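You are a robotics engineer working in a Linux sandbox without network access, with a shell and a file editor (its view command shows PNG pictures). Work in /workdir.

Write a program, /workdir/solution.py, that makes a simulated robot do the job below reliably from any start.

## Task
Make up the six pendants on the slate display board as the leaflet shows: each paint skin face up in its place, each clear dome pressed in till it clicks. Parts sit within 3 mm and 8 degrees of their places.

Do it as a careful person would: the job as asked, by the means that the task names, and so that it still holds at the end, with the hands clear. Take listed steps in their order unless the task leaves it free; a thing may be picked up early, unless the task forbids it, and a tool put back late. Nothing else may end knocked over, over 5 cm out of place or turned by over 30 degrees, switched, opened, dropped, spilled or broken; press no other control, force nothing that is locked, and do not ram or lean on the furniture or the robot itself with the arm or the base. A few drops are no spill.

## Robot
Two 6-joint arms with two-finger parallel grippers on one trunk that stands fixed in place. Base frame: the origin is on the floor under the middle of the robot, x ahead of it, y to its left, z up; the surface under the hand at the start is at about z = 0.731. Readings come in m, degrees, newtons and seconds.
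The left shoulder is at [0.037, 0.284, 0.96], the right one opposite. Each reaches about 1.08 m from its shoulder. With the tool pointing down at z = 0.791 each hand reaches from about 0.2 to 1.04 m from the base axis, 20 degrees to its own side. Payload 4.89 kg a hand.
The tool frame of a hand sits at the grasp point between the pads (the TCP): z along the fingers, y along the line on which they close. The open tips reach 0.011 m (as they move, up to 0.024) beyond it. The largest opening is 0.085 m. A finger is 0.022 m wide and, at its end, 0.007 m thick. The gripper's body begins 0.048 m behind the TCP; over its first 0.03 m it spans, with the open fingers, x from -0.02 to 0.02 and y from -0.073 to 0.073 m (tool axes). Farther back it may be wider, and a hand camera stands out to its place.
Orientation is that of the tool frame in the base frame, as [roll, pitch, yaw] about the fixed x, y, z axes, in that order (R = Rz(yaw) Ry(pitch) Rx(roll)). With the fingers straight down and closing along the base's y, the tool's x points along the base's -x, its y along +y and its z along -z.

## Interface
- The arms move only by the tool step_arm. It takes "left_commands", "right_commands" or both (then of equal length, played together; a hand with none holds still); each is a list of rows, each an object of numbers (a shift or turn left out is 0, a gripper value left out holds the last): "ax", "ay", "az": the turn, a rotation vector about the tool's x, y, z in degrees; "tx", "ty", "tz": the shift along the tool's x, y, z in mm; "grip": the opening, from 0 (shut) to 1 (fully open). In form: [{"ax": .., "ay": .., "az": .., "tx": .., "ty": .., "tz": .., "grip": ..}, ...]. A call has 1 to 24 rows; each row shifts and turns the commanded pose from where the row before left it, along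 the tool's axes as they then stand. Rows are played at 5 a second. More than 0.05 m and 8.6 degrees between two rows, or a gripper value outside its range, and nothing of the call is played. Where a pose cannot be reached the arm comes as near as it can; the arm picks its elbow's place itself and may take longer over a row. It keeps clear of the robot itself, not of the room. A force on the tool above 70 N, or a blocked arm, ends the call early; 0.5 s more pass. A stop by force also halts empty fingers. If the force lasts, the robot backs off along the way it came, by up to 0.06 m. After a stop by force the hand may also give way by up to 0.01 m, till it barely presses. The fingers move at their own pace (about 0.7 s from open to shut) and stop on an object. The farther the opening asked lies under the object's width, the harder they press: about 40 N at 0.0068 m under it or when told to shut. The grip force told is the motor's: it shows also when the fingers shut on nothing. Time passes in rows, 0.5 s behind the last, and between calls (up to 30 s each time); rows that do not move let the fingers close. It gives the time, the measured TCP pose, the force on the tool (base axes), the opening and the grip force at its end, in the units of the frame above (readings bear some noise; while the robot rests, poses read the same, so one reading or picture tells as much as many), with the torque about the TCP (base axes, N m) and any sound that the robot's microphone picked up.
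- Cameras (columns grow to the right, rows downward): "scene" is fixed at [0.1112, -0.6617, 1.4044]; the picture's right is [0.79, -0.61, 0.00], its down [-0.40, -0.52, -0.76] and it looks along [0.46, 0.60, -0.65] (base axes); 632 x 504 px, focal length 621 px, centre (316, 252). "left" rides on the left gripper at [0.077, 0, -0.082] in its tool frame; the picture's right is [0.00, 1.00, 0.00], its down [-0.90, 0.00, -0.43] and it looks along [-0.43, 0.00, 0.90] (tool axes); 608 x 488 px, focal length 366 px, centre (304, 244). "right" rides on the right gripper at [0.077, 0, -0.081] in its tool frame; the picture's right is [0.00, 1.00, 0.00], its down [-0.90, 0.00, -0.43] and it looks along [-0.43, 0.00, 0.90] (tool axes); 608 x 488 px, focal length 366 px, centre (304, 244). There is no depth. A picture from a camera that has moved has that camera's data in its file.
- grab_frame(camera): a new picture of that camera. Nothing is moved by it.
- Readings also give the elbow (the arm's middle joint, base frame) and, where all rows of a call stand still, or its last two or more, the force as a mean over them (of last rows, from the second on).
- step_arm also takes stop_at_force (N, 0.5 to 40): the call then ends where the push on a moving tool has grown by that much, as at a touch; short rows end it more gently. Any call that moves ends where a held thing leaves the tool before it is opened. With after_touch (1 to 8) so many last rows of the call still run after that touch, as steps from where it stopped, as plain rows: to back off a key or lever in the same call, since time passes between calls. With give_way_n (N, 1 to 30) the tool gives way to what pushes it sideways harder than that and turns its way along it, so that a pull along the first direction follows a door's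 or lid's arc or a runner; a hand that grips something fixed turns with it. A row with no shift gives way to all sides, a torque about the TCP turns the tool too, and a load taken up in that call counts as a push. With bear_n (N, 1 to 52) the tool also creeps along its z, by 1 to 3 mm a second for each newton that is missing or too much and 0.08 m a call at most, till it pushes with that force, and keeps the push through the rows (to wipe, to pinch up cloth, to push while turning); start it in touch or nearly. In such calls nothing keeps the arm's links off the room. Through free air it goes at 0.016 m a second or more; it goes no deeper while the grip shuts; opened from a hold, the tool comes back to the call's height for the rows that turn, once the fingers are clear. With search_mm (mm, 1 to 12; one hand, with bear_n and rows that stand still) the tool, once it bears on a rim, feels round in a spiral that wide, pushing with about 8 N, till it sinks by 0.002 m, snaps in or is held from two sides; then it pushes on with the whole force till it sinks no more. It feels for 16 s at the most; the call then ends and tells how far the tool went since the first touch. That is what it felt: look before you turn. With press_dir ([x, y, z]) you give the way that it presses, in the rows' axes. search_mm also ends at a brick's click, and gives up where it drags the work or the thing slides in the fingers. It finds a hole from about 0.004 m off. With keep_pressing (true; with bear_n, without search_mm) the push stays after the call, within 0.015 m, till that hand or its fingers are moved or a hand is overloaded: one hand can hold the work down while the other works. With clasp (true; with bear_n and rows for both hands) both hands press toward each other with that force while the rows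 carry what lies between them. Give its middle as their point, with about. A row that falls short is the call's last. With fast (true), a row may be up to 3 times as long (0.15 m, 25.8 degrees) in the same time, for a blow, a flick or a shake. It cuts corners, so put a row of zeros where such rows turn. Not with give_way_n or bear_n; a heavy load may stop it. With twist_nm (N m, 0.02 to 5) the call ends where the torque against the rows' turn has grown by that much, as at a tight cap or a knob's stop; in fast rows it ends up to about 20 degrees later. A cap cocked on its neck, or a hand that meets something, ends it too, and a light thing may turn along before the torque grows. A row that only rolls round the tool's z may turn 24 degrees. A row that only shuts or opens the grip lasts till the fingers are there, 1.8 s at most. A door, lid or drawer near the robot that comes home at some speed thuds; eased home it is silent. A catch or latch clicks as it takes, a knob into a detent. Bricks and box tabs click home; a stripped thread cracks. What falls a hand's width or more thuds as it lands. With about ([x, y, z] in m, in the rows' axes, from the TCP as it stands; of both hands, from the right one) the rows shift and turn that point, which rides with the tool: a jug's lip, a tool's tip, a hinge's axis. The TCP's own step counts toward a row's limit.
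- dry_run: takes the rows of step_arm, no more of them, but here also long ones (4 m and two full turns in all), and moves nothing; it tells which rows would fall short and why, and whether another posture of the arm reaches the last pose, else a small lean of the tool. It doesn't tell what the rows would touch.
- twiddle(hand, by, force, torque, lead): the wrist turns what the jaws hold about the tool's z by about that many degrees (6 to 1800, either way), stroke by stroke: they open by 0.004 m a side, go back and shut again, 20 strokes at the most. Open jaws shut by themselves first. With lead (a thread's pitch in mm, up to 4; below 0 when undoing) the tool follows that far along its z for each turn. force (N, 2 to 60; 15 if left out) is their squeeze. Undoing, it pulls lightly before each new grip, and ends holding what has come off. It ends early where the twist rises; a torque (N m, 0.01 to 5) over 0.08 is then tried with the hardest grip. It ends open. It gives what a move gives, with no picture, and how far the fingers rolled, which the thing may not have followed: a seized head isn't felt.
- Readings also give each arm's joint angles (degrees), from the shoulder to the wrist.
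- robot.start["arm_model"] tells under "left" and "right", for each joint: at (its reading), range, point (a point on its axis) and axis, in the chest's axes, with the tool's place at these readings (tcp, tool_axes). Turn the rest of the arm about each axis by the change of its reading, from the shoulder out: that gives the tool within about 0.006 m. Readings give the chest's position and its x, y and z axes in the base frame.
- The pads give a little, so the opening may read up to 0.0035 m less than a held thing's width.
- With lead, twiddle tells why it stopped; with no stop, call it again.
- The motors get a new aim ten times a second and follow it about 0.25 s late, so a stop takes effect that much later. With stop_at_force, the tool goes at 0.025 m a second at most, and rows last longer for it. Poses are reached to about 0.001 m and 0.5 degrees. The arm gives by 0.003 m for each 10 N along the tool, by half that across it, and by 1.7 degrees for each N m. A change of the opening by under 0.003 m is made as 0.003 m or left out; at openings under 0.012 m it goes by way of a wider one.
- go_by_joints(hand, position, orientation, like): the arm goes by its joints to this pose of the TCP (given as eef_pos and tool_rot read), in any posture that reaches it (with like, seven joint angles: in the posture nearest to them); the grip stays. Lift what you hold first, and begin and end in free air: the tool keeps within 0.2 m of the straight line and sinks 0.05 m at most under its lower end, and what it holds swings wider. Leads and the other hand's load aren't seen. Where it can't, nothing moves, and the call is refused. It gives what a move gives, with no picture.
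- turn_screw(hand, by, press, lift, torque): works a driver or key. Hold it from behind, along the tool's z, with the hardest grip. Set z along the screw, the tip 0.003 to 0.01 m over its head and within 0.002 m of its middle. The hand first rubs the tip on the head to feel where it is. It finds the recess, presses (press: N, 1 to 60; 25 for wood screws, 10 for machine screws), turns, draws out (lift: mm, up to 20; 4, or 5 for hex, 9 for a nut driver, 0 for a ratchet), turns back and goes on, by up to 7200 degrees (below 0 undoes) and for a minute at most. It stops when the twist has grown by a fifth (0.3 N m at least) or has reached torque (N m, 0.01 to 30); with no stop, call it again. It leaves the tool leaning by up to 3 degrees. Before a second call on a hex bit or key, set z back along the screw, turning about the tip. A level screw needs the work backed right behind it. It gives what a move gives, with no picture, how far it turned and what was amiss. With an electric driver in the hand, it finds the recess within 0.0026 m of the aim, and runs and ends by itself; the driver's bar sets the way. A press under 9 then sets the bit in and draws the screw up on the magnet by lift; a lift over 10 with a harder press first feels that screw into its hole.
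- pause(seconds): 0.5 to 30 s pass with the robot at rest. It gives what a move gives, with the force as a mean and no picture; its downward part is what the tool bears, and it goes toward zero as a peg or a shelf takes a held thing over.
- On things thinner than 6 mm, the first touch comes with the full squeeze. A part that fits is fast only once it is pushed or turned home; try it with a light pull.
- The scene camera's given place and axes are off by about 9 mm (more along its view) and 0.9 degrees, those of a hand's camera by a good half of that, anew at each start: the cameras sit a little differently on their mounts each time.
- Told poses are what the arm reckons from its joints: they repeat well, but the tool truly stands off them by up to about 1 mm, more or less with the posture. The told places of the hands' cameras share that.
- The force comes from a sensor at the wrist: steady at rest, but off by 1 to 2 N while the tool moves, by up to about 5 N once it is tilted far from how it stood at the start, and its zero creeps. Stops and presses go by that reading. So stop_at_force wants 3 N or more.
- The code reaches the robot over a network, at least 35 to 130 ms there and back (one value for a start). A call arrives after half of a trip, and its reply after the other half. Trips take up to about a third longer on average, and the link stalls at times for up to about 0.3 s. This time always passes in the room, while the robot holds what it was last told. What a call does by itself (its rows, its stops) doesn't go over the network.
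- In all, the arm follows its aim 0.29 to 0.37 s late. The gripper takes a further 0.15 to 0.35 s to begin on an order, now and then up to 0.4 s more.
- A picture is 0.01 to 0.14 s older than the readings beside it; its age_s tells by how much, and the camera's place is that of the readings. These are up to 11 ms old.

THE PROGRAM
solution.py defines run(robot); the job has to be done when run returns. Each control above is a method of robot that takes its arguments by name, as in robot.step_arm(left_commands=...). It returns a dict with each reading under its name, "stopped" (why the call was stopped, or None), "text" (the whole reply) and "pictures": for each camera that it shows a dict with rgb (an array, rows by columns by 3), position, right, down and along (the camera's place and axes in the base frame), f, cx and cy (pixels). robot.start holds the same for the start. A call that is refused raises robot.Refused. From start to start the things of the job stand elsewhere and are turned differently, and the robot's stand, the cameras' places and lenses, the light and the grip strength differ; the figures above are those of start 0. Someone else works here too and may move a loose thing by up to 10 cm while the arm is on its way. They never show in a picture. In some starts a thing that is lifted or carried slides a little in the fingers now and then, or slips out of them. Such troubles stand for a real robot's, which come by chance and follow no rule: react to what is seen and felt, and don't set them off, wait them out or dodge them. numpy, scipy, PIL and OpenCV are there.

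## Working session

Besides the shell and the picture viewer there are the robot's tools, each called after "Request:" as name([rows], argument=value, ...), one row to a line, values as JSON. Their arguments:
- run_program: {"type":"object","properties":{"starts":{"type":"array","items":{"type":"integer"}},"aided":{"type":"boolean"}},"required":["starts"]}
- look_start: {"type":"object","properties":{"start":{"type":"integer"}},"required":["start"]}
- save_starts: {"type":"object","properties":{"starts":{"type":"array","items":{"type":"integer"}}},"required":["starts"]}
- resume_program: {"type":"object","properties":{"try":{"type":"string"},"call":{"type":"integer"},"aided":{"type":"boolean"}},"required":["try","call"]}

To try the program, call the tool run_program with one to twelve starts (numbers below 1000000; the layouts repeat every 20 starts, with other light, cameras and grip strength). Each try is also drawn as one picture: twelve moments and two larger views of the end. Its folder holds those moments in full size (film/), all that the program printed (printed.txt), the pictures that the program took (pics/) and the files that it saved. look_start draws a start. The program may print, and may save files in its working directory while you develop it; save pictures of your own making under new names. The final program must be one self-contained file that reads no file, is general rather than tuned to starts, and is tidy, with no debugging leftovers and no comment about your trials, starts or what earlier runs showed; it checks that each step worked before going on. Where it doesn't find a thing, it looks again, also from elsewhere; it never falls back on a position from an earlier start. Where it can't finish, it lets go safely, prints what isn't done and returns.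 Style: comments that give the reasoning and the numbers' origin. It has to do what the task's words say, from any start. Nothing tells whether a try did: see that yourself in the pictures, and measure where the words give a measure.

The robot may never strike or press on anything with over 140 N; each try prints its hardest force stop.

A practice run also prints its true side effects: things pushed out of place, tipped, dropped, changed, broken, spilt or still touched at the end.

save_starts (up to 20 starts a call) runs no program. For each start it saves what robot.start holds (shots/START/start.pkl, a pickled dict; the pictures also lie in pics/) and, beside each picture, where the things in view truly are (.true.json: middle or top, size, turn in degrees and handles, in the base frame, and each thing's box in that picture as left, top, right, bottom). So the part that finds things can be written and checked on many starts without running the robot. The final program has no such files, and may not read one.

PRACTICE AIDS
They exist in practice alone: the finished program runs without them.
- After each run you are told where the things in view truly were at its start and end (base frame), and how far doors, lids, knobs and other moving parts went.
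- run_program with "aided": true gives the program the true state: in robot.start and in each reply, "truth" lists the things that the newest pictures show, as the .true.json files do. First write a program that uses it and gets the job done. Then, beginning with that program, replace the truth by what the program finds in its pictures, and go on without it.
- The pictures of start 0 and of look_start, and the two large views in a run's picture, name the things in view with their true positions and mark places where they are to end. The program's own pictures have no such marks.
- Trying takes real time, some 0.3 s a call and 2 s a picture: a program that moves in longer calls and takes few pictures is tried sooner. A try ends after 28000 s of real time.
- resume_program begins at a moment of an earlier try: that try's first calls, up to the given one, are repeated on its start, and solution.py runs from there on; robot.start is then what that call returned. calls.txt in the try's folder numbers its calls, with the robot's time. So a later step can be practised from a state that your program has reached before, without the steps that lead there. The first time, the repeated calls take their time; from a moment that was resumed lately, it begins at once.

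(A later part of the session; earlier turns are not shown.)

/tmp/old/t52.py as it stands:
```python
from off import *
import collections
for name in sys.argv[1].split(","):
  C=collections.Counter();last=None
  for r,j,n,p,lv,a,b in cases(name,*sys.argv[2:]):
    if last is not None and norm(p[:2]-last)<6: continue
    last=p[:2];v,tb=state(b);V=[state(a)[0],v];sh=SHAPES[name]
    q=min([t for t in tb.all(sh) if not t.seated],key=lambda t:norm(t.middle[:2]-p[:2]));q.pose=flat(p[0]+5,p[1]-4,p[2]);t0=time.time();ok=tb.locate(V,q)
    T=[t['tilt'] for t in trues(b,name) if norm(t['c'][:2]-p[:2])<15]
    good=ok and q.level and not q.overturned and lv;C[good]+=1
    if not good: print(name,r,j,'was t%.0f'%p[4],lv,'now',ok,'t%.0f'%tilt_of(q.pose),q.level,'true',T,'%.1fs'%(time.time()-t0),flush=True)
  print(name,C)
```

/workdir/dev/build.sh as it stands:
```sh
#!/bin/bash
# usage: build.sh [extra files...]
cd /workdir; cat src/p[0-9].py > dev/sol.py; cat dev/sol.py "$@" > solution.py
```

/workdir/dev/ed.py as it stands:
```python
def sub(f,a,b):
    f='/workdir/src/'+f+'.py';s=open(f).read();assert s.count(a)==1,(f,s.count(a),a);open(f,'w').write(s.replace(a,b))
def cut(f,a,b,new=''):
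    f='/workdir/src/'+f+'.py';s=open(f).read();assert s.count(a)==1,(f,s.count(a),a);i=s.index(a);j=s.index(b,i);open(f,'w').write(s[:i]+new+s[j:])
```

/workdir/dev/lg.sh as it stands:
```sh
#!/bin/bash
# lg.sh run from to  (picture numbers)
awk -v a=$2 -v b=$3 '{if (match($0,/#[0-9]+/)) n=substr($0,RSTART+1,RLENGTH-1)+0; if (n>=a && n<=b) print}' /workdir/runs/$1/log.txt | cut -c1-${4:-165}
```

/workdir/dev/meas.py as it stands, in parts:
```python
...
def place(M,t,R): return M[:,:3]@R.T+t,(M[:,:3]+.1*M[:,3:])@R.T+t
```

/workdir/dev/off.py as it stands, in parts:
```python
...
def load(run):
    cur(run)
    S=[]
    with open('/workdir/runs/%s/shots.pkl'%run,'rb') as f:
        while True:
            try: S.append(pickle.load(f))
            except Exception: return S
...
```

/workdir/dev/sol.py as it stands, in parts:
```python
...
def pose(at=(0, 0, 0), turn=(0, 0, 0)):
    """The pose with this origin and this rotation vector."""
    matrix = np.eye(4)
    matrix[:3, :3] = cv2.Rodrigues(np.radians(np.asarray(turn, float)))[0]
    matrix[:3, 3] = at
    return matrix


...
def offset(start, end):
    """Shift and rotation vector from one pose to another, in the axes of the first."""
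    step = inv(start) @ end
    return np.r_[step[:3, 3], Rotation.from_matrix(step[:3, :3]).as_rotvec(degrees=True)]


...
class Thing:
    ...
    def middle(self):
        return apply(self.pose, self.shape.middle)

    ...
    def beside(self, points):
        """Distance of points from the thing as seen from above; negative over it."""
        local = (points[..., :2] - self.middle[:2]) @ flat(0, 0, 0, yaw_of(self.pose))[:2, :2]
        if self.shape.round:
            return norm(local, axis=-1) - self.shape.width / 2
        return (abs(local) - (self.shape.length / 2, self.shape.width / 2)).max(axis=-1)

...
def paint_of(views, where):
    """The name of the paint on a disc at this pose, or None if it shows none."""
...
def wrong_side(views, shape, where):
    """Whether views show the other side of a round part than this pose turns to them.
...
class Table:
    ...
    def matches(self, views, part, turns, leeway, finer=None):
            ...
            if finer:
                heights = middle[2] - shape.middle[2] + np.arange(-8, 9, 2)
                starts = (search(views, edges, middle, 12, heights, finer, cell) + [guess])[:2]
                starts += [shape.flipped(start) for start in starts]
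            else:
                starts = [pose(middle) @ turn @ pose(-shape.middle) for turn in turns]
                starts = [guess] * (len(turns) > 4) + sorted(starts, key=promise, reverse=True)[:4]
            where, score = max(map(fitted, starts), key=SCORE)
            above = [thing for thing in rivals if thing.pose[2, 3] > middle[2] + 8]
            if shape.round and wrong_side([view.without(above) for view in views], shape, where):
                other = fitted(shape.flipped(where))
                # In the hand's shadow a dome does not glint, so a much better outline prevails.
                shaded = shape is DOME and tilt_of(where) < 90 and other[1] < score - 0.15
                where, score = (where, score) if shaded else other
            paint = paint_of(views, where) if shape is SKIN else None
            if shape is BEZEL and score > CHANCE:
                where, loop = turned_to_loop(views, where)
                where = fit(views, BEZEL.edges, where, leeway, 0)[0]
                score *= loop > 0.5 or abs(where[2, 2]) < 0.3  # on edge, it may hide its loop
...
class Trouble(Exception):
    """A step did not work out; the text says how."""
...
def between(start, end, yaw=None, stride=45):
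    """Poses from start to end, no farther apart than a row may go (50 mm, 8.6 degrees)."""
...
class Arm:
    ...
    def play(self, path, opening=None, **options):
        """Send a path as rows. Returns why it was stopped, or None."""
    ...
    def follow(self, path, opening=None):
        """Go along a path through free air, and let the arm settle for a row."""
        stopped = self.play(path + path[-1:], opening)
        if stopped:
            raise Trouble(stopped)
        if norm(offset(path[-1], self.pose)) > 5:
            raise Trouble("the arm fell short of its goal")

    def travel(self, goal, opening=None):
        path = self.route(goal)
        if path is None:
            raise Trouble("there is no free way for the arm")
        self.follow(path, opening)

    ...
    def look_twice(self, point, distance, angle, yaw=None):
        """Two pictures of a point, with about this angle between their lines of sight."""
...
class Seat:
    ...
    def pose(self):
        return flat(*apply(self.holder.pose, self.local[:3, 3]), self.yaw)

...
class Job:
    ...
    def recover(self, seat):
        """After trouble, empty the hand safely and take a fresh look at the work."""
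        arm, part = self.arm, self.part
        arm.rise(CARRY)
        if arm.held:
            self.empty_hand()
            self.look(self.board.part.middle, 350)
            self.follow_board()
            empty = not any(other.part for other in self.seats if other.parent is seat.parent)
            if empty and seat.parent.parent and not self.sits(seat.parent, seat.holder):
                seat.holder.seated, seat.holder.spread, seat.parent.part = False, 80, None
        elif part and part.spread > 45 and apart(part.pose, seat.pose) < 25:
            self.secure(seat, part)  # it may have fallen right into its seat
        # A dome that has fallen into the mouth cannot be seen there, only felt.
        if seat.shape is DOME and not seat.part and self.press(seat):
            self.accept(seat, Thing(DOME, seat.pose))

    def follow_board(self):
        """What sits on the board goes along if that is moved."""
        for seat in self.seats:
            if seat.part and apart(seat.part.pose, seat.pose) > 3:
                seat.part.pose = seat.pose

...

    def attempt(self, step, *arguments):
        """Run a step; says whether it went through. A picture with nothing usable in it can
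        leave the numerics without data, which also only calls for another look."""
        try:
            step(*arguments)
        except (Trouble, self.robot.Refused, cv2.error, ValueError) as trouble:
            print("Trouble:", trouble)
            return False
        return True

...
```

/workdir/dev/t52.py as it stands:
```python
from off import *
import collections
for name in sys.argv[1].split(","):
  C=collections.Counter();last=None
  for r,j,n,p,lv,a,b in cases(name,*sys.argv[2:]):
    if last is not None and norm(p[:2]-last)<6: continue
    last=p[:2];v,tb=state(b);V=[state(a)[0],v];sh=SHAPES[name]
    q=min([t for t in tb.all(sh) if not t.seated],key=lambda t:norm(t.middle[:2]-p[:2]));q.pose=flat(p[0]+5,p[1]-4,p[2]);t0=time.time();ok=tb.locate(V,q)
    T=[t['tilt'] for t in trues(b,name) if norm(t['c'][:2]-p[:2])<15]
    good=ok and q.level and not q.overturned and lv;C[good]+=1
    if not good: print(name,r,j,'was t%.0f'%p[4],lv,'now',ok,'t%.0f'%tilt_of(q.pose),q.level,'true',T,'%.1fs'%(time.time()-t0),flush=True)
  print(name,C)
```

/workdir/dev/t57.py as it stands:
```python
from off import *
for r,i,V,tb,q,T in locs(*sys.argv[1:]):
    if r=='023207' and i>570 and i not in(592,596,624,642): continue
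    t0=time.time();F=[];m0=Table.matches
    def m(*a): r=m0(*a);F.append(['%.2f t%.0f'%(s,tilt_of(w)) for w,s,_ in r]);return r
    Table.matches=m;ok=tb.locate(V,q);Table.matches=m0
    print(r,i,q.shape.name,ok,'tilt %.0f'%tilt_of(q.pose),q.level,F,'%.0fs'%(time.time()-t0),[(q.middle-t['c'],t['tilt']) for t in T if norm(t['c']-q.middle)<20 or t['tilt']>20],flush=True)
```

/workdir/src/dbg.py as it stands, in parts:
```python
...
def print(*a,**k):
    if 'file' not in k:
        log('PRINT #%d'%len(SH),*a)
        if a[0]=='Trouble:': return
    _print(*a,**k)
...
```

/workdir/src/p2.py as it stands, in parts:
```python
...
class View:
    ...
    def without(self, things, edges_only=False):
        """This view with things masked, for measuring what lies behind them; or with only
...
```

```bash
cd /workdir/dev; ./lg.sh 028_start224 178 196 150 | grep -v "^ *[0-9.]* \(hold\|locate_holder\)" | head -30; cat vc.py; python vc.py a 4 60 3 028224:182,183,184,185,186,187,188,189
```

```text
1271.0 find === blue skin try 1 #178 (586.0 -17.3 749.8 y-0.0 t0.1)
1276.7 examine #179 (585.2 -17.3 750.1 y-81.7 t0.0) level True TRUE d(-0.8 -0.3) foot750 y-81 t0
1276.7 pick left cost 1.0 open 48 tool (585.2 -17.3 773.5 y113.3 t180.0) -> (606.4 315.8 781.0 y27.8 t180.0)
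1287.6 lower touch False tips 20.8
1291.6 picked #181 (584.7 -17.6 750.0 y-81.7 t0.1) 0.84 (584.5 -17.7 749.9 y-81.7 t0.1) 0.86 TRUE d(-0.5 -0.7) foot750 y-81 t0
1296.3 INJECT skin
1298.2 read None injected F[0.5, -0.5, 0.4]
1299.9 PRINT #183 Trouble: the part has slipped out
1304.1 LOC2 skin 183 184 606 315 -167 blue 80 True
1304.1 sits False #184 [-64.22   0.45 -24.75 -18.71  13.45 -93.47] 0.00 TRUE d(0.1 -0.4) foot730 y37 t168
1321.4 lower touch False tips 40.4
1335.3 lower touch False tips 40.7
1340.1 gather GATHERED
1344.3 LOC2 skin 185 186 668 329 97 blue 22 True
1344.3 sits False #186 [ -63.71    1.27  -19.74  -40.39 -165.58    8.14] 0.00 TRUE d(-0.3 -1.1) foot730 y37 t168
1344.3 find === blue skin try 2 #187 (668.7 328.9 737.9 y165.9 t169.2)
1357.4 LOC3 skin 187 188 669 329 166 blue 22 True
1357.4 examine #189 (669.5 329.3 733.4 y35.4 t11.1) level False TRUE d(0.5 -0.7) foot730 y37 t168
1357.4 pick left cost 31.8 open 40 tool (665.0 329.5 756.3 y5.8 t168.9) -> (382.2 257.5 754.5 y-0.0 t180.0)
1394.0 lower touch False tips 3.4
1397.6 picked #191 (669.5 329.2 733.4 y35.4 t11.0) 0.48 (669.4 329.3 733.3 y35.5 t10.8) 0.40 TRUE d(0.4 -0.7) foot730 y37 t168
1409.6 lower touch True tips 0.6 foot -0.8
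1413.3 lay_down LAID (382.2 257.5 731.1 y30.0 t0.0)
1413.3 find === blue skin try 3 #193 (382.2 257.5 731.1 y30.0 t0.0)
1418.6 examine #194 (382.1 256.8 735.1 y152.0 t180.0) level True TRUE d(0.1 -1.2) foot731 y31 t180
1418.6 pick left cost 104.1 open 48 tool (382.1 267.7 753.9 y-90.0 t130.0) -> (503.2 449.6 748.5 y90.0 t115.0)
1429.0 lower touch False tips 9.1
1432.7 picked #194  []
1450.3 lower touch True tips 9.7 foot 16.4
1453.8 lay_down LAID (503.2 428.0 746.5 y-128.5 t65.0)
from off import *
# usage: vc.py out cols half scale run:idx,... : crops round the aim point (13 deg above the middle), no overlay but loose things
ims=[];h=int(sys.argv[3]);sc=float(sys.argv[4])
for a in sys.argv[5:]:
    r,ii=a.split(':');S=load(runs(r[:3]+'_start'+r[3:])[0])
    for i in ii.split(','):
        s=S[int(i)];v,t=state(s);cy=160 if 'look' in s['why'] or 'sweep' in s['why'] else 290
        im=draw(v,[(th.shape.edges,th.pose) for th in t.things if not th.seated and th.shape.round],sc,gain=1.25,mask=False)
        im=np.ascontiguousarray(im[int(max(0,cy-h)*sc):int((cy+h)*sc),int((304-h)*sc):int((304+h)*sc)][::-1,::-1])
        cv2.putText(im,'%s #%s'%(r[3:],i),(5,18),0,.55,(255,255,255),2);ims.append(im)
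    del S
mont(ims,int(sys.argv[2]),'/workdir/pics/%s.png'%sys.argv[1],1)
```

View /workdir/pics/a.png

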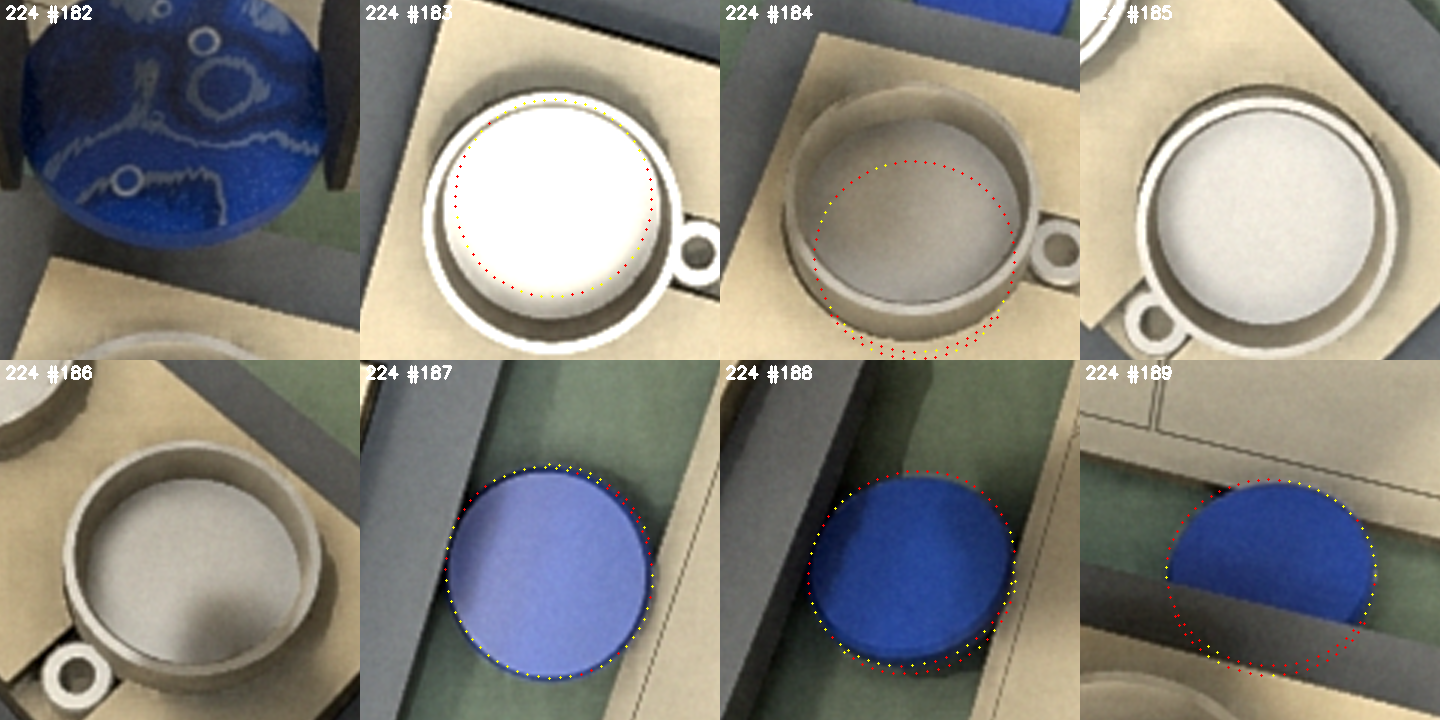

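```bash
cd /workdir/dev; cat > e102.py <<'E'
from ed import *
sub('p3','''            above = [thing for thing in rivals if thing.pose[2, 3] > middle[2] + 8]
            if shape.round and wrong_side([view.without(above) for view in views], shape, where):
''','''            taller = [thing for thing in self.things if thing is not part
                      and thing.top > middle[2] + shape.height and thing.beside(middle) > 5]
            if shape.round and wrong_side([view.without(taller) for view in views], shape, where):
''')
E
python e102.py; ./build.sh src/dbg.py; (python t52.py skin,dome,bezel 018 > o0.txt 2>&1 &); timeout 300 python t57.py 028_start224 | cut -c1-160 | head -16; cat o0.txt
```

```text
028224 27 strip True tilt 3 True [['0.95 t3', '0.73 t2', '0.60 t2']] 3s [(array([-0.27, -0.54,  0.43]), 3)]
028224 31 strip True tilt 3 True [['0.53 t1', '0.56 t2', '0.58 t2'], ['0.92 t3', '0.60 t3', '0.58 t3']] 39s [(array([ 0.09, -1.05,  0.39]), 3)]
028224 50 bezel True tilt 6 False [['0.61 t2'], ['0.83 t6']] 5s [(array([ 0.26, -0.43, -0.49]), 6)]
028224 56 bezel True tilt 13 False [['0.55 t174'], ['0.88 t13']] 17s [(array([-0.46, -0.99, -1.24]), 13)]
028224 80 bezel True tilt 0 True [['0.81 t1']] 2s [(array([-0.13, -0.45,  0.14]), 0)]
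028224 99 bezel False tilt 0 True [[], []] 11s [(array([ 19.43, -58.45,  -1.86]), 35)]
028224 101 bezel True tilt 35 False [[], ['0.70 t35'], ['0.56 t142']] 48s [(array([-0.62, -1.22, -2.9 ]), 35)]
028224 119 skin True tilt 4 False [['0.70 t4']] 1s [(array([-0.15, -0.85, -0.51]), 6)]
028224 134 skin True tilt 0 True [['0.59 t1'], ['0.59 t1'], []] 43s [(array([-0.37, -0.32,  0.14]), 0)]
028224 145 skin True tilt 0 True [['0.84 t1']] 1s [(array([ 0.62, -0.55,  0.14]), 0)]
028224 165 skin True tilt 24 False [['0.44 t2'], ['0.75 t24']] 15s [(array([ 0.16, -0.68, -0.51]), 24)]
028224 183 skin True tilt 180 False [['0.56 t180'], ['0.57 t160']] 10s [(array([-0.24, -1.15,  1.43]), 168)]
028224 185 skin True tilt 169 False [['0.58 t179'], ['0.64 t169']] 4s [(array([ 0.02, -0.89, -1.06]), 168)]
028224 187 skin True tilt 169 False [['0.47 t176'], ['0.59 t169'], []] 29s [(array([ 0.02, -1.2 , -0.69]), 168)]
028224 196 skin True tilt 0 True [['0.85 t0']] 1s [(array([ 0.09, -0.42,  0.14]), 0)]
028224 208 skin True tilt 13 False [['0.53 t4', '0.49 t2'], ['0.75 t13', '0.54 t7']] 15s [(array([-0.18, -0.6 , -0.26]), 13)]
skin 205 285 was t5 False now False t0 True true [0] 4.1s
skin 205 352 was t5 False now False t0 True true [0] 4.2s
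skin Counter({True: 74, False: 2})
dome 201 130 was t9 False now True t0 True true [0] 4.6s
dome 201 140 was t1 False now True t0 True true [] 4.5s
dome 201 158 was t0 True now True t8 False true [] 4.7s
dome 206 194 was t18 False now True t160 False true [20] 4.8s
dome 213 133 was t16 False now True t21 False true [] 4.7s
dome Counter({True: 71, False: 5})
bezel 206 99 was t6 False now True t0 False true [0] 0.6s
bezel 211 56 was t5 False now True t0 True true [6] 0.4s
bezel 212 56 was t0 False now True t0 False true [0] 0.4s
bezel Counter({True: 93, np.False_: 3})
```

```bash
cd /workdir/dev; cat > e103.py <<'E'
from ed import *
cut('p4','''        stopped = self.play(path + path[-1:], opening)
''','''
    def travel''','''        for _ in range(2):  # over a long way, a small error in the commanded turn adds up
            stopped = self.play(path + path[-1:], opening)
            if stopped:
                raise Trouble(stopped)
            if norm(offset(path[-1], self.pose)) < 5:
                return
            path = between(self.aim, path[-1])
        raise Trouble("the arm fell short of its goal")
''')
E
python e103.py; ./build.sh; python lint.py; ./build.sh src/dbg.py; mkdir -p ../bak/src_029; cp ../src/*.py ../bak/src_029/; df -h /workdir | tail -1; du -sh ../runs
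```

```text
undefined set() unused set()
/dev/vda        252G   23G   59G  29% /
19G	../runs
```

Request:
run_program(starts=[231], aided=true)

```text
start 231: the program ran to its end; ended at 1454 s after 775 calls; force stops 0; side effects: none; picture: runs/029_start231/film.png
truly, at the start (base frame, m): slate display board middle [0.51, 0.23, 0.748], turned 12.0 degrees; display strip middle [0.319, 0.121, 0.746], turned -102.0 degrees; display strip middle [0.761, 0.462, 0.746], turned -4.0 degrees; pendant bezel middle [0.306, 0.431, 0.745], turned -33.0 degrees; red paint skin disc middle [0.604, -0.051, 0.76], turned -87.0 degrees; pendant bezel middle [0.551, 0.42, 0.745], turned 34.0 degrees; yellow paint skin disc middle [0.611, -0.175, 0.76], turned -87.0 degrees; pendant bezel middle [0.337, 0.305, 0.745], turned 61.0 degrees; green paint skin disc middle [0.543, -0.054, 0.76], turned -87.0 degrees; pendant bezel middle [0.431, 0.468, 0.745], turned 38.0 degrees; blue paint skin disc middle [0.549, -0.178, 0.76], turned -87.0 degrees; pendant bezel middle [0.429, 0.375, 0.745], turned 163.0 degrees; purple paint skin disc middle [0.546, -0.116, 0.76], turned -87.0 degrees; pendant bezel middle [0.346, 0.526, 0.745], turned -146.0 degrees; pink paint skin disc middle [0.608, -0.113, 0.76], turned -87.0 degrees; clear dome middle [0.258, -0.075, 0.746], turned -135.0 degrees
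truly, at the end (base frame, m): slate display board middle [0.51, 0.23, 0.748], turned 12.0 degrees; display strip middle [0.519, 0.19, 0.759], turned -168.0 degrees; display strip middle [0.502, 0.27, 0.759], turned -168.0 degrees; pendant bezel middle [0.502, 0.269, 0.768], turned -169.0 degrees; yellow paint skin disc middle [0.519, 0.194, 0.767], turned -169.0 degrees; pendant bezel middle [0.463, 0.177, 0.768], turned -169.0 degrees; green paint skin disc middle [0.462, 0.182, 0.767], turned -169.0 degrees; pendant bezel middle [0.52, 0.189, 0.768], turned -168.0 degrees; purple paint skin disc middle [0.502, 0.273, 0.767], turned -165.0 degrees; pendant bezel middle [0.446, 0.257, 0.768], turned -169.0 degrees; pink paint skin disc middle [0.446, 0.261, 0.767], turned -167.0 degrees; clear dome middle [0.445, 0.262, 0.777], turned -103.0 degrees; clear dome middle [0.462, 0.182, 0.777], turned 16.0 degrees; clear dome middle [0.519, 0.194, 0.777], turned 59.0 degrees; clear dome middle [0.501, 0.274, 0.777], turned 4.0 degrees; poured clock disc middle [0.499, -0.547, 0.77], turned -88.0 degrees
All six pendants are made up.
```

```bash
cd /workdir; python - <<'E'
import json,glob
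for n in range(20):
    T={}
    for f in glob.glob('shots/%d/pics/*.true.json'%n):
        d=json.load(open(f));d=d if isinstance(d,list) else d.get('things',d)
        for t in d: T.setdefault(t['name'],t)
    print(n,[(k[:12],t.get('yaw')) for k,t in T.items() if any(w in k for w in ('board','red','leaflet','rest'))])
print(T['slate display board'])
E
```

```text
0 [('slate displa', 170.0), ('red paint sk', -90.0)]
1 [('slate displa', 98.0), ('red paint sk', -95.0)]
2 [('slate displa', 103.0), ('red paint sk', -89.0)]
3 [('slate displa', -82.0), ('red paint sk', -105.0)]
4 [('slate displa', 13.0), ('red paint sk', -81.0)]
5 [('slate displa', -123.0), ('red paint sk', -99.0)]
6 [('slate displa', -104.0), ('red paint sk', -87.0)]
7 [('slate displa', -81.0), ('red paint sk', -92.0)]
8 [('slate displa', -89.0), ('red paint sk', -86.0)]
9 [('slate displa', -88.0), ('red paint sk', -80.0)]
10 [('slate displa', 5.0), ('red paint sk', -88.0)]
11 [('slate displa', 12.0), ('red paint sk', -87.0)]
12 [('slate displa', -89.0), ('red paint sk', -74.0)]
13 [('slate displa', 78.0), ('red paint sk', -100.0)]
14 [('slate displa', -108.0), ('red paint sk', -110.0)]
15 [('slate displa', -95.0), ('red paint sk', -65.0)]
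16 [('slate displa', -107.0), ('red paint sk', -106.0)]
17 [('slate displa', -87.0), ('red paint sk', -87.0)]
18 [('slate displa', 134.0), ('red paint sk', -49.0)]
19 [('slate displa', -88.0), ('red paint sk', -89.0)]
{'name': 'slate display board', 'centre': [0.515, 0.029, 0.747], 'size': [0.21, 0.17, 0.018], 'yaw': -88.0, 'tilt': 0, 'foot_top_z': [0.738, 0.756], 'box': [232, 155, 339, 243]}
```

Request:
look_start(start=11)

```text
time: 0.0
left_eef_pos: [0.6685, 0.2474, 1.0611]
left_tool_rot: [-180.0, 0.0, -180.0]
left_ft_force: [0.0, 0.0, 0.0]
left_torque: [0.0, 0.0, 0.0]
left_width: 0.0852
left_grasp_force: 0.1
left_joint angles: [3.6, 18.0, 0.0, 80.9, 98.9, 90.0, 3.6]
left_elbow: [0.191, 0.4049, 1.3641]
right_eef_pos: [0.6391, -0.2101, 1.0136]
right_tool_rot: [180.0, 0.0, -180.0]
right_ft_force: [0.0, 0.0, 0.0]
right_torque: [0.0, 0.0, 0.0]
right_width: 0.0852
right_grasp_force: 0.2
right_joint angles: [7.3, 17.1, 0.0, 89.3, 106.4, 90.0, 7.4]
right_elbow: [0.1829, -0.3971, 1.366]
chest position: [0.0, -0.0001, 0.96]
chest axes: [[1.0, 0.0002, 0.0], [-0.0002, 1.0, 0.0], [0.0, 0.0, 1.0]]
pictures: runs/030_start11/pics/000_scene.png, runs/030_start11/pics/000_right.png, runs/030_start11/pics/000_left.png
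```

View /workdir/runs/030_start11/pics/000_scene.png

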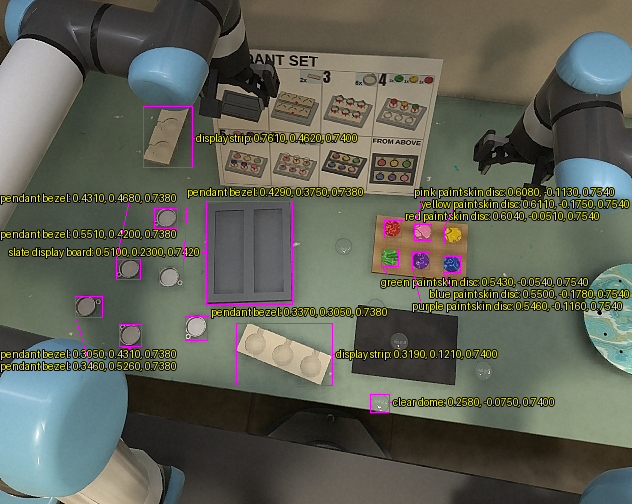

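View /workdir/runs/030_start11/pics/000_left.png

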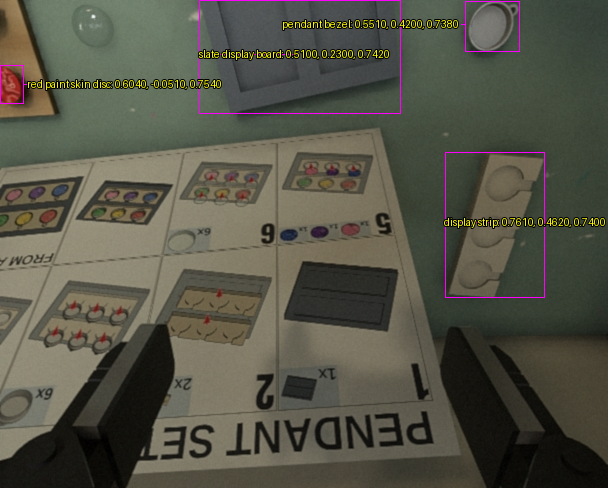

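View /workdir/runs/029_start231/film.png

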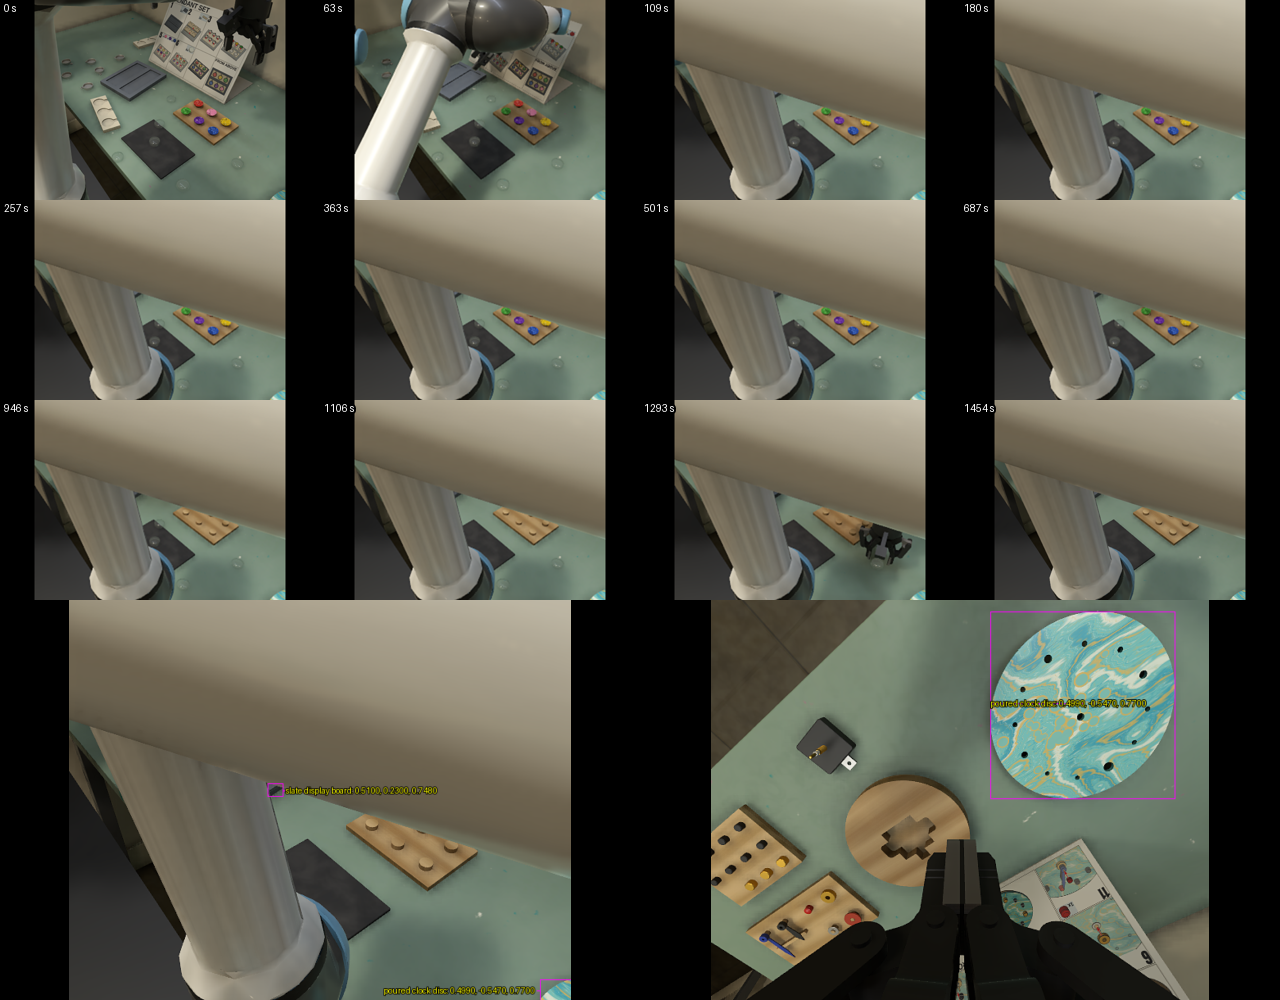

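```bash
cd /workdir/dev; cat > e104.py <<'E'
from ed import *
sub('p5','''    def attempt(self, step, *arguments):''','''    def review(self):
        """A last look at the whole: each pendant must still show its paint in its place."""
        views = self.arm.look_twice(self.board.part.middle, 290, 25)
        for seat in self.seats:
            if seat.part and seat.colour and paint_of(views, seat.pose) != seat.colour:
                seat.part = None

    def attempt(self, step, *arguments):''')
sub('p5','''                self.follow_board()
        self.attempt(self.arm.rise, 150)
''','''                self.follow_board()
            self.attempt(self.review)
        self.attempt(self.arm.rise, 150)
''')
E
python e104.py; ./build.sh; python lint.py; ./build.sh src/dbg.py
```

```text
undefined set() unused set()
```

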